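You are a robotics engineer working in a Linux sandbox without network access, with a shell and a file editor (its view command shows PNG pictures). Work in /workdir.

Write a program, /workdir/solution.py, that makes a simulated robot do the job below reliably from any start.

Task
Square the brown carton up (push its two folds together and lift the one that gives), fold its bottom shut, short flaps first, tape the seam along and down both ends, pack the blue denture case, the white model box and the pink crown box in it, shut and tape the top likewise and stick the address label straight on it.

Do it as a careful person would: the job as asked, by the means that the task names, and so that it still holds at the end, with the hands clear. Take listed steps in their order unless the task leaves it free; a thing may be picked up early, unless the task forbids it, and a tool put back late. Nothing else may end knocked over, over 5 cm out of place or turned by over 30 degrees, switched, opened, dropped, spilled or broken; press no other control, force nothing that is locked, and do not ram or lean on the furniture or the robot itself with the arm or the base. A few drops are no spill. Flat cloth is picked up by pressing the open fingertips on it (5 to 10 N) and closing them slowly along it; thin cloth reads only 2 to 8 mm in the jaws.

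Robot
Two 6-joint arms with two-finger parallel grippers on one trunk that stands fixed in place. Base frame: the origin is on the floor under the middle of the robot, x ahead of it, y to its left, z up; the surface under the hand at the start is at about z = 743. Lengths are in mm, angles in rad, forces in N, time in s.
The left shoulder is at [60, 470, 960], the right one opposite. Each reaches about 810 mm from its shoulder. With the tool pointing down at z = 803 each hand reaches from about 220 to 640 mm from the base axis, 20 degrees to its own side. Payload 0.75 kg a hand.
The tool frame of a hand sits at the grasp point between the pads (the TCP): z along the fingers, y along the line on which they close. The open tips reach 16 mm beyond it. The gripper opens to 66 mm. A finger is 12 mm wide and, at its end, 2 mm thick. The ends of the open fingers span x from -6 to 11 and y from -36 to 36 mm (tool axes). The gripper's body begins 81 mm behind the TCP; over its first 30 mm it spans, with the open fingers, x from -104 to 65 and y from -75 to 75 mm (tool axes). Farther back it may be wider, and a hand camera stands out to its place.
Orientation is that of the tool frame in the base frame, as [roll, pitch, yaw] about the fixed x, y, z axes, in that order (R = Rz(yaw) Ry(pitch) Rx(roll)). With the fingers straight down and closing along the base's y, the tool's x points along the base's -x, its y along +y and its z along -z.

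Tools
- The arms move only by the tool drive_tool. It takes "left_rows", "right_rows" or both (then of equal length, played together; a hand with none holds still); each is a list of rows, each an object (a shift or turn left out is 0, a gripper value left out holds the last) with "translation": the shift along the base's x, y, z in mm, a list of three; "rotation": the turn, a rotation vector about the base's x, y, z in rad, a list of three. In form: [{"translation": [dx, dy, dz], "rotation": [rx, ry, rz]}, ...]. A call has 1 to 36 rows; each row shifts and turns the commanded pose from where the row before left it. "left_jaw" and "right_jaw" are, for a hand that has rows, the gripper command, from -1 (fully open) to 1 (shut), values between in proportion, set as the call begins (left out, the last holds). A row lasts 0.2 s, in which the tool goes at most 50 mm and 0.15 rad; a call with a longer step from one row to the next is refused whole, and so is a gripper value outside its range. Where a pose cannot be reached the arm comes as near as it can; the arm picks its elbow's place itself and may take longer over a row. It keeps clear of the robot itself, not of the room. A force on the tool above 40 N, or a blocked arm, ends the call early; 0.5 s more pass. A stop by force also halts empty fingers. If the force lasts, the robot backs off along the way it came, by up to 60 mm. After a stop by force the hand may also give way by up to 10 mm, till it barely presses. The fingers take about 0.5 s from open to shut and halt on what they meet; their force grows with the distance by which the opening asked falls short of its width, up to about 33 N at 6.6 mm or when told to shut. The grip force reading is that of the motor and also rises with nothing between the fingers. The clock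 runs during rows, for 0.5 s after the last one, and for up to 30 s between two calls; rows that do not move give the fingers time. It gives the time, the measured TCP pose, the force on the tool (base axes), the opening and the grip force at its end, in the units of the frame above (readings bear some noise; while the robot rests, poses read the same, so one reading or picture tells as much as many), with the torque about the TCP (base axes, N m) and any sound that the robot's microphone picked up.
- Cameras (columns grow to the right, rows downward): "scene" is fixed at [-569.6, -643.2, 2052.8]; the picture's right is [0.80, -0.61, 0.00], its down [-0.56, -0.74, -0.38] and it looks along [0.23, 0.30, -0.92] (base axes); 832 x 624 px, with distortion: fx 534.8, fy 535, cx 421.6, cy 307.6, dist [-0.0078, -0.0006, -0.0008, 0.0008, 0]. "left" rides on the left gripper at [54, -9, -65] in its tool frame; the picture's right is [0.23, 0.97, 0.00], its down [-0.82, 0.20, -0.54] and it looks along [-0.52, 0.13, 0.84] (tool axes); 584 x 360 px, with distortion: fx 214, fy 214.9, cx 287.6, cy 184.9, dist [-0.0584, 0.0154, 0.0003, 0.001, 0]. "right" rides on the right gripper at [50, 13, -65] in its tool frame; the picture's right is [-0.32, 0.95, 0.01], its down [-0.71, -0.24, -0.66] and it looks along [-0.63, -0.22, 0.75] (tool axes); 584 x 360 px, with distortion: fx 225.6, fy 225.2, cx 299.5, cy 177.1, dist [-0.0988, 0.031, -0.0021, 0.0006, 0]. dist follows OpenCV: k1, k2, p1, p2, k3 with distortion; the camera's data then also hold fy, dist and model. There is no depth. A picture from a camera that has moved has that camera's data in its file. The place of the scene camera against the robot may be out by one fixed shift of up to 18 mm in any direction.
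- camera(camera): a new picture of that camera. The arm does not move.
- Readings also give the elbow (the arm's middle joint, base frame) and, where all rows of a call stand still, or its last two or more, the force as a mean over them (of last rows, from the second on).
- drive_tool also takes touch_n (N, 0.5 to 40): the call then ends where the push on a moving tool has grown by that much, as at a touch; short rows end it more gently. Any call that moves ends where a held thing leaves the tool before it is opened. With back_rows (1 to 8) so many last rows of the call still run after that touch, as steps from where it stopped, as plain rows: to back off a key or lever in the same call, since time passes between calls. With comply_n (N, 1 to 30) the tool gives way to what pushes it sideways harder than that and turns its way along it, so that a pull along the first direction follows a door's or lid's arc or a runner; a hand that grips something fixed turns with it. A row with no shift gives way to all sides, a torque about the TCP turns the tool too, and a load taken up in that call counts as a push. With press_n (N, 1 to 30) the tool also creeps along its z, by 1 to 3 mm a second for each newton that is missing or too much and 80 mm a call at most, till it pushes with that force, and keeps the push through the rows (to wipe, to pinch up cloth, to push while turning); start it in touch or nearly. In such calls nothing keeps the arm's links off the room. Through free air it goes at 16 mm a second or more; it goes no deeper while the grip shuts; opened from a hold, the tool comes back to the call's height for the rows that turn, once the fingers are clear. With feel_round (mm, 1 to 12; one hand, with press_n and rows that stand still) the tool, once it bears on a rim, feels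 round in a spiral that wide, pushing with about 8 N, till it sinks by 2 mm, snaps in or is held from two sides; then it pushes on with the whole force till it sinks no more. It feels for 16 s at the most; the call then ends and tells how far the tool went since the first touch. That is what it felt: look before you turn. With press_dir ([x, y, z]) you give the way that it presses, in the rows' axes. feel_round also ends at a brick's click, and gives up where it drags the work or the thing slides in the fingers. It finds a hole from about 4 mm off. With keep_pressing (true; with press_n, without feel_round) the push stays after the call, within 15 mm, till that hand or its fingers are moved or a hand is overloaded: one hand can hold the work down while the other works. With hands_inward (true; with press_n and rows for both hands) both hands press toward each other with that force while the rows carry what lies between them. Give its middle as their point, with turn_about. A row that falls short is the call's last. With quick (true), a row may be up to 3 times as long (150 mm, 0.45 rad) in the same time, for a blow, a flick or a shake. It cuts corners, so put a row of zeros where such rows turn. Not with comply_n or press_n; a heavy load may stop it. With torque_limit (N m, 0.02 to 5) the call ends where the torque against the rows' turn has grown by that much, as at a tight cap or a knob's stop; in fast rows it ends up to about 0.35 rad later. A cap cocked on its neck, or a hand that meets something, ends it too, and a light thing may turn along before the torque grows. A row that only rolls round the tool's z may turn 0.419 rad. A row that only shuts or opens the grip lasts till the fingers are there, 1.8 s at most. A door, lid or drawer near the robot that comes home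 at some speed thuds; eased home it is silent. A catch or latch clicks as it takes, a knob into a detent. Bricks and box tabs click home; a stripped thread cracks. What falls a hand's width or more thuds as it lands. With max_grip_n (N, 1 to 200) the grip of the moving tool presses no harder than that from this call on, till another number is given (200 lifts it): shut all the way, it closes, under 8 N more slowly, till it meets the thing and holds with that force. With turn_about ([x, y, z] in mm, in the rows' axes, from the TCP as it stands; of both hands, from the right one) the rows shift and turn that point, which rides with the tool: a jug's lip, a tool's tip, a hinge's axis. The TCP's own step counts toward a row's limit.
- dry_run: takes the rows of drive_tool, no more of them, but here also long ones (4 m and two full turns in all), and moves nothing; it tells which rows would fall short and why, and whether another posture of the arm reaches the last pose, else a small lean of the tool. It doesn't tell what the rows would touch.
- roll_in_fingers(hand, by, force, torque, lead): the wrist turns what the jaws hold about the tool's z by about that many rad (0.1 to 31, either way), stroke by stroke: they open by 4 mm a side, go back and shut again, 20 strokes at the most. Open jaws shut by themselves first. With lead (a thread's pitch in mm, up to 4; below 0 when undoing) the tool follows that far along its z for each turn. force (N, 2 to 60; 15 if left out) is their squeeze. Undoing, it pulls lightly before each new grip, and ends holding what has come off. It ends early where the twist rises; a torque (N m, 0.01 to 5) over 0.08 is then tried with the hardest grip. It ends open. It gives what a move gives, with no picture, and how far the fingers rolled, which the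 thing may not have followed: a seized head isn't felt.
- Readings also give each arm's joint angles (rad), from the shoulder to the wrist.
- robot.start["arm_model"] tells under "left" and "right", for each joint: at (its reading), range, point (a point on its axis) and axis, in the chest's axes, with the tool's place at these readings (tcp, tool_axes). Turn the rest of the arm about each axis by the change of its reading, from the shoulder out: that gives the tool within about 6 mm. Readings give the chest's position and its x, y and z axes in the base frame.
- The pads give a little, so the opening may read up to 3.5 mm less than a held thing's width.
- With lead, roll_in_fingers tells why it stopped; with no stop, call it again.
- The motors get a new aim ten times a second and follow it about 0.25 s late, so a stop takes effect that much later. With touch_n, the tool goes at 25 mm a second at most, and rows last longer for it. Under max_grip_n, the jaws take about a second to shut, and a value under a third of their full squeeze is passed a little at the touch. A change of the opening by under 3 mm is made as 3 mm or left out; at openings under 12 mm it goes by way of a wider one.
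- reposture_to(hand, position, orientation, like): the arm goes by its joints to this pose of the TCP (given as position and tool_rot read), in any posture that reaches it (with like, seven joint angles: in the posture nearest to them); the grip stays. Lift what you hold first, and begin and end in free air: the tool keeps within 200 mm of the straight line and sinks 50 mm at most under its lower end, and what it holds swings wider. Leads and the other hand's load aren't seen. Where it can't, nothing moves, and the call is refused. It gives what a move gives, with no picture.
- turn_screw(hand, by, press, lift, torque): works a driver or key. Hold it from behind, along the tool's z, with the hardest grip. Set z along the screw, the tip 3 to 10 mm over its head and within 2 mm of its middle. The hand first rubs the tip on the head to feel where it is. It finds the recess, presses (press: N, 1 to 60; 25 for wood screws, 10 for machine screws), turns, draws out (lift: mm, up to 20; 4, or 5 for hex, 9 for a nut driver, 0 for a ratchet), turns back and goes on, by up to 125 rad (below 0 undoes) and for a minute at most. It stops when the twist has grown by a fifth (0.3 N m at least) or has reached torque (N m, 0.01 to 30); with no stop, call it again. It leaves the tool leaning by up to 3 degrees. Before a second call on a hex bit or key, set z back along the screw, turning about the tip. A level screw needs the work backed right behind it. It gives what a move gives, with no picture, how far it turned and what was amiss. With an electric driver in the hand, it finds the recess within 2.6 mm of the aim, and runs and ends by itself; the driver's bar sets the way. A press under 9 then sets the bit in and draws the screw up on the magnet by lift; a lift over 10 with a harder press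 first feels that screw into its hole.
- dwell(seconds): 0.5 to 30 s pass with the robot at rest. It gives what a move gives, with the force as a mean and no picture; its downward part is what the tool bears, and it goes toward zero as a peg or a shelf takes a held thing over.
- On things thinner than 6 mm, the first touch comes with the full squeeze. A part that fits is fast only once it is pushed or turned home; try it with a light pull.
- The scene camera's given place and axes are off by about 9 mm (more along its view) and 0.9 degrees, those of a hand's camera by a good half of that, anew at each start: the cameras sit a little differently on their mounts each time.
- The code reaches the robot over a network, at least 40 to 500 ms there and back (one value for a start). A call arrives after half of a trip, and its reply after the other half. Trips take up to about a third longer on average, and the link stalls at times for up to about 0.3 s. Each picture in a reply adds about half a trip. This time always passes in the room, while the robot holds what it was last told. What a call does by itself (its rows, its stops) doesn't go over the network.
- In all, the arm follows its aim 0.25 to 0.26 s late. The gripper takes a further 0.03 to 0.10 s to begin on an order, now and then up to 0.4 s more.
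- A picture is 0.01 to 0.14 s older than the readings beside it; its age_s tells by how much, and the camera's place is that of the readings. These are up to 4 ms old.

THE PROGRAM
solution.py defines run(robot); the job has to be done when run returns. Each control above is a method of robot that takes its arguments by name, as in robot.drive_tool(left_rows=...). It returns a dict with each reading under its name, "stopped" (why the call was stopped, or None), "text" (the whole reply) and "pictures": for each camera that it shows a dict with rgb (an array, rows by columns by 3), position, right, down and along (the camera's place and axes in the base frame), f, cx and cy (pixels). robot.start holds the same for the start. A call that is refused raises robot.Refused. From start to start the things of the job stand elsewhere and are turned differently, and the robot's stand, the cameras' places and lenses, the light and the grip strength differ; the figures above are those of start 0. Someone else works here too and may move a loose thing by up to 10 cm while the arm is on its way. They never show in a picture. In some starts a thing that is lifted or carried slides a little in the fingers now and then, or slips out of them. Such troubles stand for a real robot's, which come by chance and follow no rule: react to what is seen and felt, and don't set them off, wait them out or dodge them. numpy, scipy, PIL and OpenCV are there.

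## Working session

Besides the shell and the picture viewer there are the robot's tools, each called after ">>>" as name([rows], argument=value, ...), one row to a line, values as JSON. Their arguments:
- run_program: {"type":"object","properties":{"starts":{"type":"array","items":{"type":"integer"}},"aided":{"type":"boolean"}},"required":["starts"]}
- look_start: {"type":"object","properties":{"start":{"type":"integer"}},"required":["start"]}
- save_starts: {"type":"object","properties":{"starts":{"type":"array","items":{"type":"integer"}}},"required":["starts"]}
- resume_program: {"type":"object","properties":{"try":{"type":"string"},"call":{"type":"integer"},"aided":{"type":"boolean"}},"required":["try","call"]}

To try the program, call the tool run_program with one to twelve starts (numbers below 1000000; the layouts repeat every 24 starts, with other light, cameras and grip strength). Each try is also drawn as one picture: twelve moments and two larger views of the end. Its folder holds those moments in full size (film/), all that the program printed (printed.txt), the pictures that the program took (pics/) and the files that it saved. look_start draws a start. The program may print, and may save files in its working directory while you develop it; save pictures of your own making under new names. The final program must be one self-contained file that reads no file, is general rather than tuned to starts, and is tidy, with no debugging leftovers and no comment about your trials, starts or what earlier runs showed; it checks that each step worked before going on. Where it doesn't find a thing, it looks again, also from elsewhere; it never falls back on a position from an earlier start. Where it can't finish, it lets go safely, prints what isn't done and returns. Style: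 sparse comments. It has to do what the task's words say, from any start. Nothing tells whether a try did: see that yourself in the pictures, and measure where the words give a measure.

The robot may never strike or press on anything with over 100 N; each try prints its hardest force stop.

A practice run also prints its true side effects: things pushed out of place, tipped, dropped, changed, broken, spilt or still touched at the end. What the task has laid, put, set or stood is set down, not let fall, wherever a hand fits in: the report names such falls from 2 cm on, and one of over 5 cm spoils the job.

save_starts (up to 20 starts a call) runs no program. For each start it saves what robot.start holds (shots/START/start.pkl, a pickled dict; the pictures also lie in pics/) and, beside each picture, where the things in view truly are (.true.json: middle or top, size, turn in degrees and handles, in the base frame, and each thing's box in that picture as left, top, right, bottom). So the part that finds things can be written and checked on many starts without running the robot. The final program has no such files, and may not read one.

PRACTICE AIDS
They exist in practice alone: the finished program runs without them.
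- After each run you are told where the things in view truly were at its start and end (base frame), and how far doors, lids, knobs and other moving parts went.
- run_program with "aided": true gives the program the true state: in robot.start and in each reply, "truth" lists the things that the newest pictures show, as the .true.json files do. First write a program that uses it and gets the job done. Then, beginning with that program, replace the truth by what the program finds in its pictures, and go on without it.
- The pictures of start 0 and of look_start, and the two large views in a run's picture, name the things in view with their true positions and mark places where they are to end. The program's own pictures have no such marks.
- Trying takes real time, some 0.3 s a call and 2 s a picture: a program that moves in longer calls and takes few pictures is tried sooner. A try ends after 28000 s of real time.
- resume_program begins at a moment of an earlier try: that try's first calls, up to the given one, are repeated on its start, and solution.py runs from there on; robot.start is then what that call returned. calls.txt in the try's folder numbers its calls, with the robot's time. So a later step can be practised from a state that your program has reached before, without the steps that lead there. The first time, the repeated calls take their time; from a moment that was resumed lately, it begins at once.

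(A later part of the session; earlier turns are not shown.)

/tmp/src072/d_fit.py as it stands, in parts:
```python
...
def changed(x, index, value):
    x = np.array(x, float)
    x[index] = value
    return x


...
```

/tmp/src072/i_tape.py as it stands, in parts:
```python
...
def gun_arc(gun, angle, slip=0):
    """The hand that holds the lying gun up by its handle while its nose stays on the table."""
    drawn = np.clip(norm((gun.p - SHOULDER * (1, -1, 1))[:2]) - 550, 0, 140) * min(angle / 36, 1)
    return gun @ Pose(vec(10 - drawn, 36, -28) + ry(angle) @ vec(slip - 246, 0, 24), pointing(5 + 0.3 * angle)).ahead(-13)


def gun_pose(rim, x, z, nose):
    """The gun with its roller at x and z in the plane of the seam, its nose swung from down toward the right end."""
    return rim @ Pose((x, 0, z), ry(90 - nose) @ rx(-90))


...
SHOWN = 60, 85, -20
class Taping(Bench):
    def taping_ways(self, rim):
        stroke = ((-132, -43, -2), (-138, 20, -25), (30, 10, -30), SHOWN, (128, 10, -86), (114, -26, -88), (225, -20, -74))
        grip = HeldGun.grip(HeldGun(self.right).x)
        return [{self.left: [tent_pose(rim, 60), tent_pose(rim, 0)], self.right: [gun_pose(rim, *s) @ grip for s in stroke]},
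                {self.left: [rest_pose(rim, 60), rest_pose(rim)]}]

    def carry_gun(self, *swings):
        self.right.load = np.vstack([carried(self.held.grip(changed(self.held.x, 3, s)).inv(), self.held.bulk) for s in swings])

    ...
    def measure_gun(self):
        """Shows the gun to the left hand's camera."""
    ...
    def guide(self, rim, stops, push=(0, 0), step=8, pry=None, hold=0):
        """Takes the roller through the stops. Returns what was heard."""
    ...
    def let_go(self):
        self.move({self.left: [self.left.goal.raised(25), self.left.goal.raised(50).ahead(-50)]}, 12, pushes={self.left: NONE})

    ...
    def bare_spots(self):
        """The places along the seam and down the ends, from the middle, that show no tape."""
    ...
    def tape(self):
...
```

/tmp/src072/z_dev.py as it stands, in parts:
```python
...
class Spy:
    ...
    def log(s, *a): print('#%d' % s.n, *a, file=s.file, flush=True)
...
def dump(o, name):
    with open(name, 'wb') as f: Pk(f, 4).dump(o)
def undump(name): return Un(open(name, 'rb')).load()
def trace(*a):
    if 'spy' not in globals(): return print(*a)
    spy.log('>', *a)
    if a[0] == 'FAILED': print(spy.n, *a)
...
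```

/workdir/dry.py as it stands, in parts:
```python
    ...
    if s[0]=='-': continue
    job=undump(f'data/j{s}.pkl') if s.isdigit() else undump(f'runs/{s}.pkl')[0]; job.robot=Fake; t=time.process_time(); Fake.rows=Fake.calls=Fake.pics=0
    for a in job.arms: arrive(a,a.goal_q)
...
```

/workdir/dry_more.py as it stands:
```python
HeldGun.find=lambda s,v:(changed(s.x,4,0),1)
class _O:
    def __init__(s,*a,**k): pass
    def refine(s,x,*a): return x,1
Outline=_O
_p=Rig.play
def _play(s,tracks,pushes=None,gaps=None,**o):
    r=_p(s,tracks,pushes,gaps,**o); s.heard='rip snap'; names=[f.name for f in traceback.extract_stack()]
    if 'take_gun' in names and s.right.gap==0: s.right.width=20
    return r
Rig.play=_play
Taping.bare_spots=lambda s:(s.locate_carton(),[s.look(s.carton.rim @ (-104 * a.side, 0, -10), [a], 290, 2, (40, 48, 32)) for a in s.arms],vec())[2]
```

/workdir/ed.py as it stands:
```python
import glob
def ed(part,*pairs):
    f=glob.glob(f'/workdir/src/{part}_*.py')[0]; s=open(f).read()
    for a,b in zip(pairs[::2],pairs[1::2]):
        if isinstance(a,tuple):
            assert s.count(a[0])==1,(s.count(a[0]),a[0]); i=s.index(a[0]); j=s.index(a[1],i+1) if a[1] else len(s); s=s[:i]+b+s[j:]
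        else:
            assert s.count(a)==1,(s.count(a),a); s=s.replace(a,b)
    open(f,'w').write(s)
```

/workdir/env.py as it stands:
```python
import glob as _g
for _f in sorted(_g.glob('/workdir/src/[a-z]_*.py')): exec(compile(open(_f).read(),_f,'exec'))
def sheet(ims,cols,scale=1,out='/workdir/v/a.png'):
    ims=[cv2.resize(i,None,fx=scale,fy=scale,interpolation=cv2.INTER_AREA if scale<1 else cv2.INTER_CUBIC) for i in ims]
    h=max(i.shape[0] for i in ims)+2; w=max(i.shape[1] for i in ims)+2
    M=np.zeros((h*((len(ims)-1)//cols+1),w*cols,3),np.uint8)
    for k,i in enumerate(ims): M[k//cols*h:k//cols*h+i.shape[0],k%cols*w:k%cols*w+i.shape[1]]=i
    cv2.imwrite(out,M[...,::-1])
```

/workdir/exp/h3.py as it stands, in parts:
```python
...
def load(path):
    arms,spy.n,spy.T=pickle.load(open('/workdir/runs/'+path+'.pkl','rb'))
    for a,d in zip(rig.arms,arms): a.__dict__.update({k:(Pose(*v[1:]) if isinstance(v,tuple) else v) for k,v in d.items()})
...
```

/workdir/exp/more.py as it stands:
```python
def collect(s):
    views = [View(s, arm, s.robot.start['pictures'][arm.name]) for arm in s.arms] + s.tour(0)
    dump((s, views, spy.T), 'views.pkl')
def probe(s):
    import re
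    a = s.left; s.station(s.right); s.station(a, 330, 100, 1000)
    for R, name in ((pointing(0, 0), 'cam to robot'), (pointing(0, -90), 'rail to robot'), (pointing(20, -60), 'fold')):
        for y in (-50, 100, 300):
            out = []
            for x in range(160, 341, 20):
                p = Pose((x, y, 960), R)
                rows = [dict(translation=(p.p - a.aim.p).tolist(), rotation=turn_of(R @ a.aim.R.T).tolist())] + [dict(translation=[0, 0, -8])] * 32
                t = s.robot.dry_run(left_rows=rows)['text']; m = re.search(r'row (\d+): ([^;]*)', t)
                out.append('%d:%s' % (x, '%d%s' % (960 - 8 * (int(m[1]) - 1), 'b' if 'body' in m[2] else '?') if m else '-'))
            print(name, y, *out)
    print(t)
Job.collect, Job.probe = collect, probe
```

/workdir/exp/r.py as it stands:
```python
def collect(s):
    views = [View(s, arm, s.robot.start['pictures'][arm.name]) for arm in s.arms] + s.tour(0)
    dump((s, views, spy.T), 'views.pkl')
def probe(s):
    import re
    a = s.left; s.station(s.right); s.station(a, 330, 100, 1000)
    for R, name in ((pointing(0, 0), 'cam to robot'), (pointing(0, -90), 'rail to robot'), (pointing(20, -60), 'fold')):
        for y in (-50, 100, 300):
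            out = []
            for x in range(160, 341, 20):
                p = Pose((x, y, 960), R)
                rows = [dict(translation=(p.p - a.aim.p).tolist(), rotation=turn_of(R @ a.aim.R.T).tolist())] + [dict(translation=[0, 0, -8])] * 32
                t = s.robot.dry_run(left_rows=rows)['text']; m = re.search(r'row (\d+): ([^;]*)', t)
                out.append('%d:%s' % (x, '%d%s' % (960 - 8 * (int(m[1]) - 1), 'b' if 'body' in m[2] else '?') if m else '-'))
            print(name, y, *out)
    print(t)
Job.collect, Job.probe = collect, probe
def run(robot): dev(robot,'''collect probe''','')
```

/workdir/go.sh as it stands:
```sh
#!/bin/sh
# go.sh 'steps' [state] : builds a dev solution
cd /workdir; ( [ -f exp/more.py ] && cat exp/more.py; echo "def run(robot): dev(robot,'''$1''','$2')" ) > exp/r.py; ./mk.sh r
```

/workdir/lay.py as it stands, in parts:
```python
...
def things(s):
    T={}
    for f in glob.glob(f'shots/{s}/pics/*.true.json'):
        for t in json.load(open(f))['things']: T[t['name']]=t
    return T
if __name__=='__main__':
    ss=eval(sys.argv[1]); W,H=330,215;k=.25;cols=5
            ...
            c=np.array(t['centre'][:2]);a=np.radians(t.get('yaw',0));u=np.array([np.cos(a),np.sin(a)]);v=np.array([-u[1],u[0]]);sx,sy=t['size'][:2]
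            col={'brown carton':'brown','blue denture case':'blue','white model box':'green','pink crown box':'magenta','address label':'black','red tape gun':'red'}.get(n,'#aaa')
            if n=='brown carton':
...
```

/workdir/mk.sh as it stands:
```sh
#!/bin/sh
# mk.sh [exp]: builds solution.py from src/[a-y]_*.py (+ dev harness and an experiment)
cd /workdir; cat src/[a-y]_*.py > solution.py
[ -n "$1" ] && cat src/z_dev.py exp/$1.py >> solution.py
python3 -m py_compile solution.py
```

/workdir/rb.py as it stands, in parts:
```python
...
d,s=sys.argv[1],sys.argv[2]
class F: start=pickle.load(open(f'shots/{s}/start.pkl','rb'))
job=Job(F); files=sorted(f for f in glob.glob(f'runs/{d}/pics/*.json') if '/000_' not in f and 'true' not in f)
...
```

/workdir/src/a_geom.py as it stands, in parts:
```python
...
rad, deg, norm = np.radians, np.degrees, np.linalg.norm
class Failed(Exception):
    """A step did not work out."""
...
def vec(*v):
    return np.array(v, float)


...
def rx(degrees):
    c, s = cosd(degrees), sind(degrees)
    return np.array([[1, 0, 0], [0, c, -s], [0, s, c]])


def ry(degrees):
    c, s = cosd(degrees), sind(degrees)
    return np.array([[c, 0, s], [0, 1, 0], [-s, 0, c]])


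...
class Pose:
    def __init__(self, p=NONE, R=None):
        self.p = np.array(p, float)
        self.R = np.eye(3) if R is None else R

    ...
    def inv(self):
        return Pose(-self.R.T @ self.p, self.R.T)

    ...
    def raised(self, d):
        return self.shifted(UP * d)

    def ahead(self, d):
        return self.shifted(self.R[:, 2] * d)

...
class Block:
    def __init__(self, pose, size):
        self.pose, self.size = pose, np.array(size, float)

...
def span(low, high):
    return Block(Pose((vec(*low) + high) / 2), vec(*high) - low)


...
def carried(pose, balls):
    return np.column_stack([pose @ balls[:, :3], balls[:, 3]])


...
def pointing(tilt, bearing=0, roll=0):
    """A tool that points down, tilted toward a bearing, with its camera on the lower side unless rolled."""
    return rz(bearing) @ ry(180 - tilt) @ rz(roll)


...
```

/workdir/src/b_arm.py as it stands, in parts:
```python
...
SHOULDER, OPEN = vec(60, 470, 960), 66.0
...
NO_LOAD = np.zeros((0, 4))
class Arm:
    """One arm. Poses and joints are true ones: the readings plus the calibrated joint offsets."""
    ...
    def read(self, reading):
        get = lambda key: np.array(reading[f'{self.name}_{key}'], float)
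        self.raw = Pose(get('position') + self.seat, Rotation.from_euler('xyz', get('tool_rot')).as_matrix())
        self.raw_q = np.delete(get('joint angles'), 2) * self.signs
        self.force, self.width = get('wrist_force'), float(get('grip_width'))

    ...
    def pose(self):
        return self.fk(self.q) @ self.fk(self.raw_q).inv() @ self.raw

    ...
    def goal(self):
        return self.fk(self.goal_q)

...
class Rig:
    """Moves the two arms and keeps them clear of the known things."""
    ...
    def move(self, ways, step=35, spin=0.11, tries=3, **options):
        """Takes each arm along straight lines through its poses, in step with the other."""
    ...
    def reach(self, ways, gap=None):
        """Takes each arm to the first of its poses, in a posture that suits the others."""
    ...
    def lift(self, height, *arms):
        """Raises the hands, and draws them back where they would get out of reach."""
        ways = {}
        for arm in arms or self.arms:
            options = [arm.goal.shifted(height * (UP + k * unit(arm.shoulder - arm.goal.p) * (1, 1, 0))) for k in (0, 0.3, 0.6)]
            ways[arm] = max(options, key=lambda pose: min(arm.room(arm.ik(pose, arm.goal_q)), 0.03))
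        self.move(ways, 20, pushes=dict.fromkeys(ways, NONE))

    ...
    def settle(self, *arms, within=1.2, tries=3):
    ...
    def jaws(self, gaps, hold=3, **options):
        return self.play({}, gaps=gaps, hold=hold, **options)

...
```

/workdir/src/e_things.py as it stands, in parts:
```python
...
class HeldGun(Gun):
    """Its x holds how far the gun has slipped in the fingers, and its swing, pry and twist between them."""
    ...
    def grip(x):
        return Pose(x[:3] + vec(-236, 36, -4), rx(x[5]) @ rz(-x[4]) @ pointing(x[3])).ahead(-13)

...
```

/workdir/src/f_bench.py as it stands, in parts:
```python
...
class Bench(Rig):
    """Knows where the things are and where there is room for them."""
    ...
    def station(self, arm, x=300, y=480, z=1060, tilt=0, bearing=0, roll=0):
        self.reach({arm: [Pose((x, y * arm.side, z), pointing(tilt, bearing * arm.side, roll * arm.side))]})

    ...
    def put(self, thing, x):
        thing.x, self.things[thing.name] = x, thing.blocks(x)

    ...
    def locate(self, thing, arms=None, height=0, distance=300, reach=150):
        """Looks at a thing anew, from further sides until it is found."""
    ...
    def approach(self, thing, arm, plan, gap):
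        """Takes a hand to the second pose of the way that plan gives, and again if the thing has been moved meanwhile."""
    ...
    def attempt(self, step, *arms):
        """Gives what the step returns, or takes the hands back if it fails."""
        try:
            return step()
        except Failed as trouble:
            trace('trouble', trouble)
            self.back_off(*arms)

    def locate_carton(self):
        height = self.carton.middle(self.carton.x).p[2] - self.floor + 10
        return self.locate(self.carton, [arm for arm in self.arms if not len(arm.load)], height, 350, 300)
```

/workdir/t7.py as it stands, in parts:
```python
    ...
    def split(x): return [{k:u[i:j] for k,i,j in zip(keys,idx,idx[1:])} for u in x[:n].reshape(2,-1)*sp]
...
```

```bash
cd /workdir && export OMP_NUM_THREADS=1 && sed -n 1,14p lay.py && python3 - <<'E'
import re,numpy as np
src=open('lay.py').read(); __name__='x'; exec(src[:src.index('if __name__')] if 'if __name__' in src else src)
for s in range(24):
    T=things(s); out=[]
    for n in('brown carton','blue denture case','white model box','pink crown box','address label','red tape gun'):
        t=T.get(n)
        if not t: out.append('   -   '); continue
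        c=np.array(t['centre'][:2]); out.append('(%3d,%4d)'%tuple(c)+(' L%d R%d'%(np.linalg.norm(c-(60,470)),np.linalg.norm(c-(60,-470))) if n[0] in'wpa' or 'blue' in n else ''))
    print('%2d'%s,*out)
E
```

```text
import json,glob,sys,pickle,numpy as np
from PIL import Image,ImageDraw
def things(s):
    T={}
    for f in glob.glob(f'shots/{s}/pics/*.true.json'):
        for t in json.load(open(f))['things']: T[t['name']]=t
    return T
if __name__=='__main__':
    ss=eval(sys.argv[1]); W,H=330,215;k=.25;cols=5
    M=Image.new('RGB',(W*cols,H*((len(ss)+cols-1)//cols)),'white');d=ImageDraw.Draw(M)
    for i,s in enumerate(ss):
        ox,oy=(i%cols)*W,(i//cols)*H
        P=lambda x,y:(ox+W/2-(y+50)*k,oy+H-5-(x-40)*k)
        d.rectangle([ox,oy,ox+W,oy+H],outline='gray');d.text((ox+3,oy+3),str(s),fill='black')
 0 (358,-178) (456,  15) L603 R626 (444, 138) L507 R719 (596, -65) L757 R671 (598,  67) L672 R760 (528,-452)
 1 (405,-149) (324,  67) L481 R598 (480,  21) L614 R646 (402, 121) L488 R682 (619,  74) L685 R780    -   
 2    -    (333, 179) L399 R704 (402, 317) L374 R858 (442, 241) L445 R807 (517, 247) L508 R850    -   
 3 (384, -32) (373, 136) L457 R682 (559, 181) L576 R820 (458, 172) L497 R755 (696, 163) L706 R897    -   
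 4    -    (521, 254) L509 R858 (466, 149) L517 R740 (558,  80) L632 R741 (661, 187) L664 R890    -   
 5 (443, -34) (515, 136) L564 R757 (394, 172) L447 R723 (593, 104) L646 R783 (688, 146) L706 R879    -   
 6 (317,-238) (317, -43) L573 R498 (461, -47) L654 R582 (449,  49) L573 R648 (586, -42) L734 R678 (430,-560)
 7 (402,-115) (335,  83) L474 R617 (427,  72) L541 R654 (499,  15) L632 R654 (605,  56) L684 R757 (354,-439)
 8 (405, -24) (485, 178) L515 R774 (387, 190) L430 R736 (571, -89) L757 R637 (641, 130) L673 R835    -   
 9 (402,-114) (553,  39) L654 R708 (387, 162) L449 R711 (563, 177) L582 R819 (669, 135) L695 R858    -   
10 (435,   3) (470, 315) L438 R885 (346, 183) L405 R712 (483, 221) L490 R810 (595, 197) L600 R855    -   
11 (361,-178) (324,  50) L496 R583 (457, -37) L643 R587 (394,  22) L558 R594 (596, -44) L742 R684    -   
12 (368,-175) (336,  65) L490 R601 (419,  30) L567 R615 (536,-181) L806 R556 (528, -30) L684 R642 (436,-565)
13 (396, -99) (324, 156) L410 R679 (588,  -5) L710 R703 (394, 100) L498 R660 (599, 110) L648 R791    -   
14 (375, -83) (284, 166) L377 R674 (403, 158) L463 R715 (381,  52) L527 R612 (513, 159) L549 R775    -   
15 (373,  12) (344, 216) L381 R742 (245, 269) L273 R761 (466, 278) L449 R851 (588, 301) L554 R934    -   
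16 (393,-145) (353,  67) L498 R611 (448,  70) L557 R664 (371, -17) L577 R549 (628,  91) L682 R798    -   
17 (456,-133) (456, 142) L514 R728 (323, 106) L449 R633 (459,  41) L585 R648 (571,  59) L655 R735 (481,-434)
18    -    (317, 208) L367 R725 (407, 152) L470 R712 (550,   4) L676 R681 (624, 180) L634 R860    -   
19 (418, -67) (302, 126) L420 R643 (392, 160) L454 R712 (489, 236) L488 R826 (649, 194) L650 R887    -   
20 (423,-114) (400, 194) L437 R745 (302,  18) L512 R544 (417,  38) L560 R620 (548, 149) L584 R788    -   
21 (381,  22) (352, 198) L399 R729 (481, 266) L467 R847 (438, 197) L466 R766 (633, 148) L657 R842 (467,-302)
22 (425,  26) (333, 254) L348 R773 (421, 238) L429 R794 (562, 271) L540 R895 (691, 229) L675 R941    -   
23 (443, -69) (424, 166) L474 R732 (335, 161) L413 R688 (551, 151) L585 R791 (633, 153) L654 R846    -   
```

```bash
cd /workdir && export OMP_NUM_THREADS=1 && python3 - <<'E'
from ed import ed
ed('i',("def gun_arc(","def gun_pose"),'''def gun_arc(gun, angle, grip):
    """The hand that holds the lying gun up by its handle while its nose stays on the table."""
    drawn = np.clip(norm((gun.p - SHOULDER * (1, -1, 1))[:2]) - 560, 0, 140) * min(angle / 36, 1)
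    tilt = np.interp(angle, (0, 40, 90), (5, 15, grip[3] - 90))
    return gun @ Pose(vec(10 - drawn, 36, -28) + ry(angle) @ vec(grip[0] - 246, 0, 24), pointing(tilt)).ahead(-13)


''',
"    def taping_ways(self, rim):\n","    def taping_ways(self, rim, x=HeldGun.x):\n","HeldGun.grip(HeldGun(self.right).x)","HeldGun.grip(x)",
("    def carry_gun(","    def measure_gun"),'''    def carry_gun(self, play=0):
        grips = [self.held.grip(changed(self.held.x, 3, self.held.x[3] + d)) for d in {-play, 0, play}]
        self.right.load = np.vstack([carried(grip.inv(), self.held.bulk) for grip in grips])

    def take_gun(self):
        """Stands the gun on its nose and lifts it by the end of its handle."""
        right, gun = self.right, self.gun
        self.held = HeldGun(right)

        def plan():
            arc = [gun_arc(gun.pose(gun.x), a, self.held.x) for a in range(0, 91, 10)]
            return [arc[0].raised(110), arc[0].raised(45)] + arc + [arc[-1].raised(60)]

        for _ in range(3):
            way = self.approach(gun, right, plan, 46)
            self.move({right: way[2].raised(26)})
            self.settle(right)
            self.move({right: way[2]}, 10)
            self.settle(right)
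            self.jaws({right: 0}, 4, max_grip_n=200)
            for right.weight, part in ((3, way[3:7]), (0, way[7:-1]), (4.5, way[-1:])):
                if 15 < right.width < 30:
                    self.move({right: part}, 18, hold=1)
            if 15 < right.width < 30:
                break
            right.weight = 0
            self.jaws({right: 50})
            self.lift(60, right)
            self.locate(gun, [right])
        else:
            raise Failed('the tape gun does not stay in the hand')
        del self.things[gun.name]
        self.carry_gun(12)
        self.station(self.left, y=350)
        shown = gun_pose(self.carton.rim, *SHOWN) @ self.held.grip(self.held.x)
        self.reach({right: [shown] + self.taping_ways(self.carton.rim)[0][right]})

    def swing_gun(self):
        """Tilts the hand until the gun's weight has swung it to an angle that suits the arm."""
        right, rim = self.right, self.carton.rim
        self.measure_gun()
        for more in range(24, 55, 6):
            short = HeldGun.x[3] - self.held.x[3]
            if abs(short) < 5 or abs(short) < 13 and right.plan(self.taping_ways(rim, self.held.x)[0][right])[0] > 8:
                break
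            pivot = Pose(right.goal.ahead(-120).p, rim.R)
            tilted = pivot @ Pose(R=rx(short + more * np.sign(short))) @ pivot.inv() @ right.goal
            self.move({right: tilted.raised(30 * (short < 0))}, spin=0.06, hold=3)
            self.measure_gun()

    def lay_gun(self):
        right, place = self.right, self.gun.pose(self.gun.x)
        arc = [gun_arc(place, a, self.held.x) for a in range(90, -1, -5)]
        self.carry_gun(12)
        self.reach({right: [arc[0].raised(50)] + arc})
        self.settle(right, within=3)
        right.load = NO_LOAD
        for right.weight, part, step in ((1, arc[:1], 8), (-1, arc[1:11], 18), (1.5, arc[11:], 18)):
            self.move({right: part}, step, hold=1)
        right.weight = 0
        self.jaws({right: 46})
        self.lift(90, right)
        self.put(self.gun, self.gun.x)
        self.locate(self.gun, [right])

''',
"            self.put(self.carton, changed(self.carton.x, range(5, 9), 90))\n","        self.let_go()\n",
"            self.guide(rim, over[::-1], step=25)\n","            self.guide(rim, over[::-1], step=25)\n        self.let_go()\n",
'''        views, rim = self.locate_carton(), self.carton.rim
        for arm in self.arms:
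            views +=''','''        self.carton.taped = True
        self.put(self.carton, changed(self.carton.x, range(5, 9), 90))
        views, rim = self.locate_carton(), self.carton.rim
        for arm in self.free_arms():
            views +=''',
"        return along[~taped]\n","        self.carton.taped = taped[abs(along) < 100].mean() > 0.15\n        return along[~taped]\n",
("    def tape(self):",None),'''    def tape(self):
        ends = [1, -1]
        for _ in range(4):
            self.take_gun()
            for end in ends:
                for _ in range(3):
                    self.swing_gun()
                    self.locate_carton()
                    self.attempt(self.tape_right if end > 0 else self.tape_left)
                    if not self.carton.taped:
                        trace('bare', self.bare_spots())
                    if self.carton.taped:
                        break
                else:
                    raise Failed('the tape does not take')
            self.measure_gun()
            self.lay_gun()
            bare = self.bare_spots()
            trace('bare', bare)
            ends = [end for end in (1, -1) if (end * (bare - 30) > 0).any()]
            if not ends:
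                return
        raise Failed('the tape does not cover the seam')

''')
ed('e',"    def __init__(self, arm):\n        self.arm, self.x = arm, vec(-3, 1, 4, 138, 0, 0)\n","    x = vec(-3, 1, 4, 139, 0, 0)\n\n    def __init__(self, arm):\n        self.arm = arm\n","range(0, 360, 60)])\n\n","range(0, 360, 60)])\n")
ed('f',"[arm for arm in self.arms if not len(arm.load)]","self.free_arms()","    def attempt(","    def free_arms(self):\n        return [arm for arm in self.arms if not len(arm.load)]\n\n    def attempt(")
ed('z',"    spy.log('>', *a)\n","    if a[0] == 'bare': a = ('bare', *['%d..%d' % (g[0], g[-1]) for g in np.split(a[1], np.flatnonzero(np.diff(a[1]) > 4) + 1) if len(g)])\n    spy.log('>', *a)\n",
"    note0 = Rig.note\n","    note0 = Rig.note; map0 = Bench.map_table\n    Bench.map_table = lambda s, views: (dump((s, views, spy.T, None), 'views.pkl'), map0(s, views))\n")
E
cat > fixj.py <<'E'
exec(open('env.py').read())
import glob
def fix(job,s):
    st=pickle.load(open(f'shots/{s}/start.pkl','rb'))
    for a in job.arms: a.sight=Arm(a.name,st).sight
    job.carton.taped=False; job.things['stand']=[span((-200,-600,0),(180,600,838))]; return job
for s in (4,6,8,11): dump(undump(f'runs/072_start{s}/62.pkl')[0],f'data/j{s}.pkl')
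for f in glob.glob('data/j*.pkl'): dump(fix(undump(f),f[6:-4]),f)
E
python3 fixj.py; rm exp/more.py; python3 dry.py 'square stand_on_top fold_flaps tape' 0 4 6 11 1 -c > /tmp/o1 2>&1 & python3 dry.py 'square stand_on_top fold_flaps tape' 2 3 10 17 20 -c > /tmp/o2 2>&1; wait; cat /tmp/o1 /tmp/o2 | cut -c1-150
```

```text
    left room 0.03 jump 0.04 wrist 0.37 [-64.  68.  45. -18.  21.  23.] ['<lambda>:120', 'unfold:99']
   turn to [ 360. -180.] -84 11
   FAILED tape the tape does not take ['tape:215']
0 sim 443s calls 182 pics 37 cpu 1.5
   turn to [ 440. -100.] -76 9
   FAILED tape the tape does not take ['tape:215']
4 sim 449s calls 188 pics 39 cpu 2.3
    left blue denture case -9 ['make_room:74', 'slide_flat:56']
    left blue denture case -9 ['make_room:74', 'slide_flat:57']
   turn to [ 320. -220.] -92 2
    left room 0.02 jump 0.27 wrist 1.01 [ -64.   64.   17.  166.  -73. -151.] ['attempt:154', 'fold_short_flaps:85']
    left room 0.00 jump 0.43 wrist 0.79 [ -63.   64.   15.  166.  -75. -151.] ['attempt:154', 'fold_short_flaps:88']
   FAILED tape the tape does not take ['tape:215']
6 sim 448s calls 192 pics 39 cpu 3.3
   turn to [ 320. -160.] -84 12
   FAILED tape the tape does not take ['tape:215']
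11 sim 458s calls 187 pics 39 cpu 2.4
   turn to [ 360. -120.] -76 12
    left room 0.37 jump 0.47 wrist 0.30 [-58.  27.  84. -22.  32.  33.] ['attempt:154', 'fold_short_flaps:85']
   FAILED tape the tape does not take ['tape:215']
1 sim 455s calls 187 pics 39 cpu 2.3
   turn to [400. -80.] -76 12
   FAILED tape the tape does not take ['tape:215']
2 sim 456s calls 188 pics 39 cpu 2.4
   turn to [380. -80.] -76 12
   FAILED tape the tape does not take ['tape:215']
3 sim 459s calls 189 pics 39 cpu 2.3
   turn to [ 420. -100.] -76 11
   FAILED tape the tape does not take ['tape:215']
10 sim 456s calls 190 pics 39 cpu 2.3
   turn to [ 380. -140.] -84 16
   FAILED tape the tape does not take ['tape:215']
17 sim 457s calls 192 pics 39 cpu 2.6
   turn to [ 380. -160.] -84 13
   FAILED tape the tape does not take ['tape:215']
20 sim 457s calls 188 pics 39 cpu 3.0
```

```bash
cd /workdir && export OMP_NUM_THREADS=1 && sed -i 's/^Taping.bare_spots=lambda s:(/Taping.bare_spots=lambda s:(setattr(s.carton,"taped",True),s.put(s.carton,changed(s.carton.x,range(5,9),90)),/; s/for a in s.arms\],vec())\[2\]/for a in s.free_arms()],vec())[-1]/' dry_more.py; python3 dry.py 'square stand_on_top fold_flaps tape' 0 4 6 11 1 5 7 -c > /tmp/o1 2>&1 & python3 dry.py 'square stand_on_top fold_flaps tape' 2 3 10 17 20 9 14 8 -c > /tmp/o2 2>&1; wait; cat /tmp/o1 /tmp/o2 | grep -v -E 'turn to|fold|slide_flat' | cut -c1-150
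```

```text
0 sim 396s calls 169 pics 32 cpu 1.4
4 sim 404s calls 175 pics 34 cpu 2.4
    right clutter -26 ['tape:217', 'lay_gun:88']
6 sim 410s calls 179 pics 34 cpu 3.2
11 sim 416s calls 174 pics 34 cpu 2.3
1 sim 409s calls 174 pics 34 cpu 2.2
5 sim 400s calls 175 pics 34 cpu 2.2
7 sim 416s calls 180 pics 34 cpu 2.5
2 sim 406s calls 175 pics 34 cpu 2.3
3 sim 410s calls 176 pics 34 cpu 2.3
10 sim 408s calls 177 pics 34 cpu 2.2
17 sim 412s calls 179 pics 34 cpu 2.5
20 sim 409s calls 175 pics 34 cpu 3.0
9 sim 412s calls 175 pics 34 cpu 2.1
14 sim 400s calls 176 pics 34 cpu 2.1
8 sim 409s calls 176 pics 34 cpu 2.1
```

```bash
cd /workdir; ./go.sh 'survey square stand_on_top fold_flaps tape'
```

```text
(no output)
```

>>> run_program(starts=[4,12,13,15,16,18,19,21,22,23], aided=true)

```text
start 4: the program ran to its end; ended at 357 s after 173 calls; force stops 1, the hardest at 40 N; side effects: none; picture: runs/074_start4/film.png
truly, at the start (base frame, mm): blue denture case middle [521.0, 254.0, 760.0], turned -46.0 degrees; brown carton inside top [452.0, -52.0, 815.0], turned -86.0 degrees; white model box middle [466.0, 149.0, 764.0], turned 103.0 degrees; pink crown box middle [558.0, 80.0, 754.0], turned -131.0 degrees; address label middle [661.0, 187.0, 817.0], turned -86.0 degrees; brown carton front bottom flap middle [410.0, -55.0, 743.0], turned to 0.0 degrees (shut 90.0, open 0.0); brown carton back bottom flap middle [420.0, -194.0, 752.0], turned to 0.0 degrees (shut 90.0, open 0.0); brown carton left bottom flap middle [412.0, -25.0, 750.0], turned to 0.0 degrees (shut 90.0, open 0.0); brown carton right bottom flap middle [426.0, -224.0, 746.0], turned to -0.0 degrees (shut 90.0, open 0.0); brown carton left wall middle [490.0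, -19.0, 750.0], turned to 2.0 degrees (shut 90.0, open 0.0); brown carton back wall middle [501.0, -189.0, 752.0], turned to 178.0 degrees (shut 90.0, open 0.0); brown carton right wall middle [503.0, -219.0, 746.0], turned to 2.0 degrees (shut 90.0, open 0.0); brown carton left top flap middle [567.0, -14.0, 750.0], turned to 0.0 degrees (shut 90.0, open 0.0); new pink lower denture middle [516.0, 360.0, 752.0], turned -41.0 degrees; brown carton front top flap middle [573.0, -44.0, 743.0], turned to 0.0 degrees (shut 90.0, open 0.0); brown carton back top flap middle [582.0, -184.0, 752.0], turned to 0.0 degrees (shut 90.0, open 0.0)
truly, at the end (base frame, mm): brown carton middle [414.0, -181.0, 743.0], turned -83.0 degrees; blue denture case middle [521.0, 254.0, 760.0], turned -46.0 degrees; brown carton inside top [375.0, -185.0, 815.0], turned -83.0 degrees; white model box middle [466.0, 149.0, 764.0], turned 103.0 degrees; pink crown box middle [557.0, 81.0, 754.0], turned -133.0 degrees; address label middle [661.0, 187.0, 817.0], turned -86.0 degrees; brown carton back wall middle [426.0, -279.0, 846.0], turned to 134.9 degrees (shut 90.0, open 0.0); brown carton back bottom flap middle [345.0, -288.0, 846.0], turned to 0.1 degrees (shut 90.0, open 0.0); brown carton back top flap middle [507.0, -269.0, 846.0], turned to 0.1 degrees (shut 90.0, open 0.0); brown carton right bottom flap middle [355.0, -339.0, 793.0], turned to -0.0 degrees (shut 90.0, open 0.0); brown carton right wall middle [432.0, -330.0, 794.0], turned to 45.1 degrees (shut 90.0, open 0.0); brown carton left wall middle [408.0, -129.0, 796.0], turned to 45.1 degrees (shut 90.0, open 0.0); brown carton left top flap middle [485.0, -120.0, 796.0], turned to -0.0 degrees (shut 90.0, open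 0.0); brown carton left bottom flap middle [331.0, -138.0, 796.0], turned to -0.0 degrees (shut 90.0, open 0.0); brown carton right top flap middle [509.0, -320.0, 794.0], turned to 1.1 degrees (shut 90.0, open 0.0); brown carton front bottom flap middle [333.0, -190.0, 743.0], turned to 0.1 degrees (shut 90.0, open 0.0)
truly, parts that move: brown carton front bottom flap turns from 90 (shut) to 0 (open) degrees: 0 at the start, 0 to 0.1 on the way, 0.1 at the end; brown carton back bottom flap turns from 90 (shut) to 0 (open) degrees: 0 at the start, 0 to 0.1 on the way, 0.1 at the end; brown carton left bottom flap turns from 90 (shut) to 0 (open) degrees: 0 at the start, 0 to 0 on the way, -0 at the end; brown carton right bottom flap turns from 90 (shut) to 0 (open) degrees: -0 at the start, -0 to -0 on the way, -0 at the end; brown carton left wall turns from 90 (shut) to 0 (open) degrees: 2 at the start, 2 to 94.6 on the way, 45.1 at the end; brown carton back wall turns from 90 (shut) to 0 (open) degrees: 178 at the start, 85.4 to 178 on the way, 134.9 at the end; brown carton right wall turns from 90 (shut) to 0 (open) degrees: 2 at the start, 2 to 94.6 on the way, 45.1 at the end; brown carton left top flap turns from 90 (shut) to 0 (open) degrees: 0 at the start, 0 to 0 on the way, -0 at the end
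173 FAILED square the carton is not to be seen ['square:1307', 'locate_carton:1184', 'locate:1157']

start 12: the program ran to its end; ended at 513 s after 251 calls; force stops 0; side effects: none; picture: runs/074_start12/film.png
truly, at the start (base frame, mm): brown carton middle [368.0, -175.0, 743.0], turned -96.0 degrees; blue denture case middle [336.0, 65.0, 761.0], turned 77.0 degrees; brown carton inside top [329.0, -171.0, 815.0], turned -96.0 degrees; white model box middle [419.0, 30.0, 764.0], turned -26.0 degrees; pink crown box middle [536.0, -181.0, 754.0], turned -62.0 degrees; address label middle [528.0, -30.0, 817.0], turned -87.0 degrees; brown carton back top flap middle [434.0, -323.0, 752.0], turned to 0.0 degrees (shut 90.0, open 0.0); brown carton back wall middle [353.0, -314.0, 752.0], turned to 178.0 degrees (shut 90.0, open 0.0); brown carton front top flap middle [449.0, -184.0, 743.0], turned to 0.0 degrees (shut 90.0, open 0.0); brown carton left top flap middle [448.0, -154.0, 749.0], turned to 0.0 degrees (shut 90.0, open 0.0); brown carton back bottom flap middle [272.0, -305.0, 752.0], turned to 0.0 degrees (shut 90.0, open 0.0); brown carton left wall middle [371.0, -145.0, 749.0], turned to 2.0 degrees (shut 90.0, open 0.0); brown carton front bottom flap middle [287.0, -166.0, 743.0], turned to 0.0 degrees (shut 90.0, open 0.0); brown carton left bottom flap middle [294.0, -137.0, 749.0], turned to 0.0 degrees (shut 90.0, open 0.0); label feeder middle [554.0, -28.0, 779.0], turned -87.0 degrees; red tape gun middle [436.0, -565.0, 770.0], turned -19.0 degrees
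truly, at the end (base frame, mm): brown carton middle [304.0, -187.0, 858.0], turned -44.0 degrees; blue denture case middle [336.0, 65.0, 761.0], turned 77.0 degrees; brown carton inside top [353.0, -135.0, 897.0], turned -44.0 degrees; white model box middle [419.0, 30.0, 764.0], turned -26.0 degrees; pink crown box middle [536.0, -181.0, 754.0], turned -62.0 degrees; address label middle [528.0, -30.0, 817.0], turned -87.0 degrees; brown carton left bottom flap middle [297.0, -89.0, 935.0], turned to 0.0 degrees (shut 90.0, open 0.0); brown carton front bottom flap middle [304.0, -187.0, 939.0], turned to 0.0 degrees (shut 90.0, open 0.0); brown carton right bottom flap middle [443.0, -230.0, 935.0], turned to 1.5 degrees (shut 90.0, open 0.0); brown carton back bottom flap middle [436.0, -132.0, 939.0], turned to 0.0 degrees (shut 90.0, open 0.0); brown carton left wall middle [297.0, -89.0, 858.0], turned to 65.5 degrees (shut 90.0, open 0.0); brown carton back wall middle [436.0, -132.0, 858.0], turned to 114.5 degrees (shut 90.0, open 0.0); brown carton right wall middle [443.0, -231.0, 858.0], turned to 65.5 degrees (shut 90.0, open 0.0); brass thumb nut middle [576.0, 296.0, 858.0], turned -150.0 degrees; brown carton left top flap middle [297.0, -89.0, 780.0], turned to 0.0 degrees (shut 90.0, open 0.0); label feeder middle [554.0, -28.0, 779.0], turned -87.0 degrees
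truly, parts that move: brown carton back top flap turns from 90 (shut) to 0 (open) degrees: 0 at the start, 0 to 0 on the way, 0 at the end; brown carton back wall turns from 90 (shut) to 0 (open) degrees: 178 at the start, 45 to 178 on the way, 114.5 at the end; brown carton front top flap turns from 90 (shut) to 0 (open) degrees: 0 at the start, 0 to 1 on the way, 1 at the end; brown carton left top flap turns from 90 (shut) to 0 (open) degrees: 0 at the start, 0 to 0 on the way, 0 at the end; brown carton back bottom flap turns from 90 (shut) to 0 (open) degrees: 0 at the start, 0 to 0 on the way, 0 at the end; brown carton left wall turns from 90 (shut) to 0 (open) degrees: 2 at the start, 2 to 135 on the way, 65.5 at the end; brown carton front bottom flap turns from 90 (shut) to 0 (open) degrees: 0 at the start, 0 to 0 on the way, 0 at the end; brown carton left bottom flap turns from 90 (shut) to 0 (open) degrees: 0 at the start, 0 to 0 on the way, 0 at the end
251 FAILED stand_on_top the carton is not to be seen ['stand_on_top:1716', 'turn_over:1382', 'locate_carton:1184', 'locate:1157']

start 13: the program ran to its end; ended at 411 s after 205 calls; force stops 0; side effects: none; picture: runs/074_start13/film.png
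truly, at the start (base frame, mm): brown carton middle [396.0, -99.0, 744.0], turned -95.0 degrees; blue denture case middle [324.0, 156.0, 762.0], turned -49.0 degrees; brown carton inside top [356.0, -96.0, 816.0], turned -95.0 degrees; white model box middle [588.0, -5.0, 764.0], turned 161.0 degrees; pink crown box middle [394.0, 100.0, 754.0], turned 79.0 degrees; address label middle [599.0, 110.0, 818.0], turned -95.0 degrees; brown carton left bottom flap middle [321.0, -63.0, 751.0], turned to 0.0 degrees (shut 90.0, open 0.0); brown carton front bottom flap middle [315.0, -93.0, 744.0], turned to 0.0 degrees (shut 90.0, open 0.0); brown carton back bottom flap middle [303.0, -232.0, 753.0], turned to 0.0 degrees (shut 90.0, open 0.0); brown carton left wall middle [398.0, -69.0, 751.0], turned to 2.0 degrees (shut 90.0, open 0.0); brown carton back wall middle [385.0, -239.0, 753.0], turned to 178.0 degrees (shut 90.0, open 0.0); brown carton left top flap middle [476.0, -75.0, 751.0], turned to 0.0 degrees (shut 90.0, open 0.0); brown carton front top flap middle [477.0, -106.0, 744.0], turned to 0.0 degrees (shut 90.0, open 0.0); brown carton back top flap middle [466.0, -245.0, 753.0], turned to 0.0 degrees (shut 90.0, open 0.0); new pink lower denture middle [464.0, 309.0, 753.0], turned -82.0 degrees; label feeder middle [625.0, 108.0, 780.0], turned -95.0 degrees
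truly, at the end (base frame, mm): brown carton middle [358.0, -73.0, 744.0], turned -63.0 degrees; blue denture case middle [324.0, 156.0, 762.0], turned -49.0 degrees; white model box middle [588.0, -5.0, 764.0], turned 161.0 degrees; pink crown box middle [394.0, 100.0, 754.0], turned 79.0 degrees; address label middle [599.0, 110.0, 818.0], turned -95.0 degrees; brown carton back bottom flap middle [306.0, -149.0, 881.0], turned to 0.0 degrees (shut 90.0, open 0.0); brown carton back wall middle [378.0, -111.0, 881.0], turned to 107.9 degrees (shut 90.0, open 0.0); brown carton back top flap middle [450.0, -74.0, 881.0], turned to 0.0 degrees (shut 90.0, open 0.0); brown carton left top flap middle [391.0, 33.0, 813.0], turned to 1.4 degrees (shut 90.0, open 0.0); brown carton left wall middle [322.0, -2.0, 813.0], turned to 72.1 degrees (shut 90.0, open 0.0); brown carton right bottom flap middle [346.0, -218.0, 812.0], turned to 0.0 degrees (shut 90.0, open 0.0); brown carton right wall middle [415.0, -183.0, 812.0], turned to 72.1 degrees (shut 90.0, open 0.0); brown carton left bottom flap middle [253.0, -37.0, 813.0], turned to 0.0 degrees (shut 90.0, open 0.0); brown carton right top flap middle [484.0, -147.0, 812.0], turned to -0.1 degrees (shut 90.0, open 0.0); brown carton front top flap middle [431.0, -36.0, 745.0], turned to 1.2 degrees (shut 90.0, open 0.0); label feeder middle [625.0, 108.0, 780.0], turned -95.0 degrees
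truly, parts that move: brown carton left bottom flap turns from 90 (shut) to 0 (open) degrees: 0 at the start, 0 to 0 on the way, 0 at the end; brown carton front bottom flap turns from 90 (shut) to 0 (open) degrees: 0 at the start, 0 to 0.2 on the way, 0.2 at the end; brown carton back bottom flap turns from 90 (shut) to 0 (open) degrees: 0 at the start, 0 to 0 on the way, 0 at the end; brown carton left wall turns from 90 (shut) to 0 (open) degrees: 2 at the start, 2 to 135 on the way, 72.1 at the end; brown carton back wall turns from 90 (shut) to 0 (open) degrees: 178 at the start, 45 to 178 on the way, 107.9 at the end; brown carton left top flap turns from 90 (shut) to 0 (open) degrees: 0 at the start, -0.1 to 1.4 on the way, 1.4 at the end; brown carton front top flap turns from 90 (shut) to 0 (open) degrees: 0 at the start, 0 to 8 on the way, 1.2 at the end; brown carton back top flap turns from 90 (shut) to 0 (open) degrees: 0 at the start, 0 to 0 on the way, 0 at the end
205 FAILED stand_on_top the carton is not to be seen ['stand_on_top:1716', 'turn_over:1382', 'locate_carton:1184', 'locate:1157']

start 15: the program ran to its end; ended at 783 s after 396 calls; force stops 0; side effects: wj gun on the floor; picture: runs/074_start15/film.png
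truly, at the start (base frame, mm): brown carton middle [373.0, 12.0, 732.0], turned -69.0 degrees; blue denture case middle [344.0, 216.0, 749.0], turned -64.0 degrees; brown carton inside top [336.0, -3.0, 804.0], turned -69.0 degrees; white model box middle [245.0, 269.0, 753.0], turned 13.0 degrees; pink crown box middle [466.0, 278.0, 743.0], turned -89.0 degrees; address label middle [588.0, 301.0, 805.0], turned -80.0 degrees; brass thumb nut middle [425.0, 577.0, 843.0], turned -84.0 degrees; new pink lower denture middle [378.0, 449.0, 740.0], turned -129.0 degrees; articulator top plate middle [388.0, 621.0, 839.0], turned -84.0 degrees; blue upper cast middle [367.0, 619.0, 821.0], turned -84.0 degrees; pink upper denture middle [362.0, 618.0, 796.0], turned -84.0 degrees; cracked brown lower denture middle [362.0, 618.0, 778.0], turned -84.0 degrees; brown carton left bottom flap middle [290.0, 12.0, 738.0], turned to 0.0 degrees (shut 90.0, open 0.0); brown carton left wall middle [362.0, 40.0, 738.0], turned to 2.0 degrees (shut 90.0, open 0.0); brown carton front bottom flap middle [297.0, -18.0, 732.0], turned to 0.0 degrees (shut 90.0, open 0.0); brass thumb nut middle [414.0, 673.0, 843.0], turned -84.0 degrees
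truly, at the end (base frame, mm): brown carton middle [301.0, -98.0, 847.0], turned -80.0 degrees; blue denture case middle [344.0, 216.0, 749.0], turned -64.0 degrees; brown carton inside top [372.0, -86.0, 886.0], turned -80.0 degrees; white model box middle [245.0, 269.0, 753.0], turned 13.0 degrees; address label middle [588.0, 301.0, 805.0], turned -80.0 degrees; brown carton right wall middle [390.0, -187.0, 847.0], turned to 89.9 degrees (shut 90.0, open 0.0); brown carton right bottom flap middle [384.0, -151.0, 888.0], turned to 90.0 degrees (shut 90.0, open 0.0); blue felt cone middle [429.0, -423.0, 747.0], turned 143.0 degrees; black brush wheel middle [486.0, -413.0, 736.0], turned 98.0 degrees; white felt cone middle [371.0, -464.0, 755.0], turned 141.0 degrees; yellow mop wheel middle [524.0, -491.0, 736.0], turned 98.0 degrees; brown carton right top flap middle [390.0, -187.0, 769.0], turned to 0.0 degrees (shut 90.0, open 0.0); brown carton back bottom flap middle [408.0, -80.0, 892.0], turned to 90.3 degrees (shut 90.0, open 0.0); brown carton front bottom flap middle [337.0, -92.0, 892.0], turned to 90.3 degrees (shut 90.0, open 0.0); grey felt cone middle [404.0, -566.0, 751.0], turned 118.0 degrees; brown carton back wall middle [443.0, -74.0, 847.0], turned to 90.1 degrees (shut 90.0, open 0.0)
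truly, parts that move: brown carton left bottom flap turns from 90 (shut) to 0 (open) degrees: 0 at the start, 0 to 120.3 on the way, 90 at the end; brown carton left wall turns from 90 (shut) to 0 (open) degrees: 2 at the start, 2 to 135 on the way, 89.9 at the end; brown carton front bottom flap turns from 90 (shut) to 0 (open) degrees: 0 at the start, 0 to 90.3 on the way, 90.3 at the end; brown carton left top flap turns from 90 (shut) to 0 (open) degrees: 0 at the start, 0 to 0 on the way, 0 at the end; brown carton front top flap turns from 90 (shut) to 0 (open) degrees: 0 at the start, -0.6 to 3 on the way, 0.8 at the end; brown carton back bottom flap turns from 90 (shut) to 0 (open) degrees: 0 at the start, 0 to 90.3 on the way, 90.3 at the end; brown carton right bottom flap turns from 90 (shut) to 0 (open) degrees: -0 at the start, -0 to 93.2 on the way, 90 at the end; brown carton back wall turns from 90 (shut) to 0 (open) degrees: 178 at the start, 45 to 178 on the way, 90.1 at the end
396 FAILED tape the tape gun is not to be seen ['tape:1692', 'lay_gun:1572', 'locate:1157']

start 16: the program ran to its end; ended at 830 s after 383 calls; force stops 0; side effects: wj gun on the floor; picture: runs/074_start16/film.png
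truly, at the start (base frame, mm): brown carton middle [393.0, -145.0, 749.0], turned -85.0 degrees; blue denture case middle [353.0, 67.0, 766.0], turned -87.0 degrees; brown carton inside top [354.0, -149.0, 821.0], turned -85.0 degrees; white model box middle [448.0, 70.0, 770.0], turned -159.0 degrees; pink crown box middle [371.0, -17.0, 760.0], turned 180.0 degrees; address label middle [628.0, 91.0, 823.0], turned -108.0 degrees; brown carton back bottom flap middle [324.0, -292.0, 758.0], turned to 0.0 degrees (shut 90.0, open 0.0); brown carton back wall middle [405.0, -285.0, 758.0], turned to 178.0 degrees (shut 90.0, open 0.0); brown carton front bottom flap middle [312.0, -152.0, 749.0], turned to 0.0 degrees (shut 90.0, open 0.0); brown carton left bottom flap middle [314.0, -122.0, 756.0], turned to 0.0 degrees (shut 90.0, open 0.0); brown carton left wall middle [391.0, -115.0, 756.0], turned to 2.0 degrees (shut 90.0, open 0.0); brown carton back top flap middle [486.0, -278.0, 758.0], turned to 0.0 degrees (shut 90.0, open 0.0); brown carton front top flap middle [475.0, -139.0, 749.0], turned to 0.0 degrees (shut 90.0, open 0.0); brown carton left top flap middle [468.0, -109.0, 756.0], turned to 0.0 degrees (shut 90.0, open 0.0); new pink lower denture middle [457.0, 289.0, 757.0], turned -136.0 degrees; brass thumb nut middle [505.0, 396.0, 864.0], turned -81.0 degrees
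truly, at the end (base frame, mm): brown carton middle [303.0, -180.0, 864.0], turned -89.0 degrees; blue denture case middle [353.0, 67.0, 766.0], turned -87.0 degrees; brown carton inside top [375.0, -179.0, 904.0], turned -89.0 degrees; white model box middle [448.0, 70.0, 770.0], turned -159.0 degrees; pink crown box middle [371.0, -17.0, 760.0], turned 180.0 degrees; address label middle [628.0, 91.0, 823.0], turned -108.0 degrees; blue felt cone middle [399.0, -549.0, 764.0], turned 46.0 degrees; black brush wheel middle [462.0, -575.0, 753.0], turned 72.0 degrees; white felt cone middle [375.0, -647.0, 771.0], turned 83.0 degrees; grey felt cone middle [431.0, -674.0, 767.0], turned 60.0 degrees; brown carton right wall middle [376.0, -281.0, 864.0], turned to 89.9 degrees (shut 90.0, open 0.0); brown carton right bottom flap middle [375.0, -245.0, 906.0], turned to 90.0 degrees (shut 90.0, open 0.0); yellow mop wheel middle [500.0, -684.0, 753.0], turned 62.0 degrees; brown carton front bottom flap middle [339.0, -179.0, 910.0], turned to 90.3 degrees (shut 90.0, open 0.0); brown carton left bottom flap middle [374.0, -113.0, 906.0], turned to 90.0 degrees (shut 90.0, open 0.0); brown carton right top flap middle [376.0, -281.0, 787.0], turned to -0.0 degrees (shut 90.0, open 0.0)
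truly, parts that move: brown carton back bottom flap turns from 90 (shut) to 0 (open) degrees: 0 at the start, -2.3 to 90.3 on the way, 90.3 at the end; brown carton back wall turns from 90 (shut) to 0 (open) degrees: 178 at the start, 45 to 178 on the way, 90.1 at the end; brown carton front bottom flap turns from 90 (shut) to 0 (open) degrees: 0 at the start, -2.5 to 90.3 on the way, 90.3 at the end; brown carton left bottom flap turns from 90 (shut) to 0 (open) degrees: 0 at the start, 0 to 112.3 on the way, 90 at the end; brown carton left wall turns from 90 (shut) to 0 (open) degrees: 2 at the start, 2 to 135 on the way, 89.9 at the end; brown carton back top flap turns from 90 (shut) to 0 (open) degrees: 0 at the start, -1.1 to 7.1 on the way, 1.3 at the end; brown carton front top flap turns from 90 (shut) to 0 (open) degrees: 0 at the start, -0.9 to 2.6 on the way, 0.1 at the end; brown carton left top flap turns from 90 (shut) to 0 (open) degrees: 0 at the start, 0 to 0 on the way, 0 at the end
383 FAILED tape the tape gun is not to be seen ['tape:1692', 'lay_gun:1572', 'locate:1157']

start 18: the program ran to its end; ended at 740 s after 385 calls; force stops 0; side effects: wj cone small tipped; wj cone small on the floor; wj cone small was pushed out of place; wj gun is still touched; picture: runs/074_start18/film.png
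truly, at the start (base frame, mm): blue denture case middle [317.0, 208.0, 763.0], turned 6.0 degrees; brown carton inside top [294.0, -60.0, 817.0], turned -90.0 degrees; white model box middle [407.0, 152.0, 767.0], turned -106.0 degrees; pink crown box middle [550.0, 4.0, 756.0], turned -110.0 degrees; address label middle [624.0, 180.0, 818.0], turned -94.0 degrees; brass thumb nut middle [533.0, 484.0, 866.0], turned -92.0 degrees; new pink lower denture middle [457.0, 400.0, 753.0], turned -99.0 degrees; brown carton back wall middle [334.0, -200.0, 754.0], turned to 178.0 degrees (shut 90.0, open 0.0); brown carton left wall middle [334.0, -30.0, 751.0], turned to 2.0 degrees (shut 90.0, open 0.0); articulator top plate middle [500.0, 538.0, 861.0], turned -92.0 degrees; brown carton back bottom flap middle [253.0, -200.0, 754.0], turned to 0.0 degrees (shut 90.0, open 0.0); blue upper cast middle [477.0, 539.0, 842.0], turned -92.0 degrees; brown carton front bottom flap middle [253.0, -60.0, 745.0], turned to 0.0 degrees (shut 90.0, open 0.0); brown carton left bottom flap middle [257.0, -30.0, 751.0], turned to 0.0 degrees (shut 90.0, open 0.0); brown carton back top flap middle [415.0, -200.0, 754.0], turned to 0.0 degrees (shut 90.0, open 0.0); label feeder middle [650.0, 178.0, 781.0], turned -94.0 degrees
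truly, at the end (base frame, mm): brown carton middle [304.0, -236.0, 860.0], turned -70.0 degrees; blue denture case middle [317.0, 208.0, 763.0], turned 6.0 degrees; brown carton inside top [372.0, -212.0, 899.0], turned -70.0 degrees; white model box middle [407.0, 152.0, 767.0], turned -106.0 degrees; pink crown box middle [550.0, 4.0, 756.0], turned -110.0 degrees; address label middle [624.0, 180.0, 818.0], turned -94.0 degrees; brown carton right bottom flap middle [394.0, -274.0, 904.0], turned to 86.7 degrees (shut 90.0, open 0.0); brown carton right wall middle [406.0, -308.0, 860.0], turned to 90.0 degrees (shut 90.0, open 0.0); brown carton front bottom flap middle [329.0, -228.0, 930.0], turned to 46.8 degrees (shut 90.0, open 0.0); brown carton back bottom flap middle [414.0, -197.0, 928.0], turned to 50.5 degrees (shut 90.0, open 0.0); brown carton right top flap middle [406.0, -308.0, 782.0], turned to 0.0 degrees (shut 90.0, open 0.0); black brush wheel middle [388.0, -479.0, 749.0], turned 127.0 degrees; red tape gun middle [303.0, -400.0, 796.0], turned -176.0 degrees; brown carton back wall middle [440.0, -188.0, 860.0], turned to 90.0 degrees (shut 90.0, open 0.0); yellow mop wheel middle [323.0, -529.0, 749.0], turned 98.0 degrees; white felt wheel middle [587.0, -505.0, 749.0], turned 43.0 degrees
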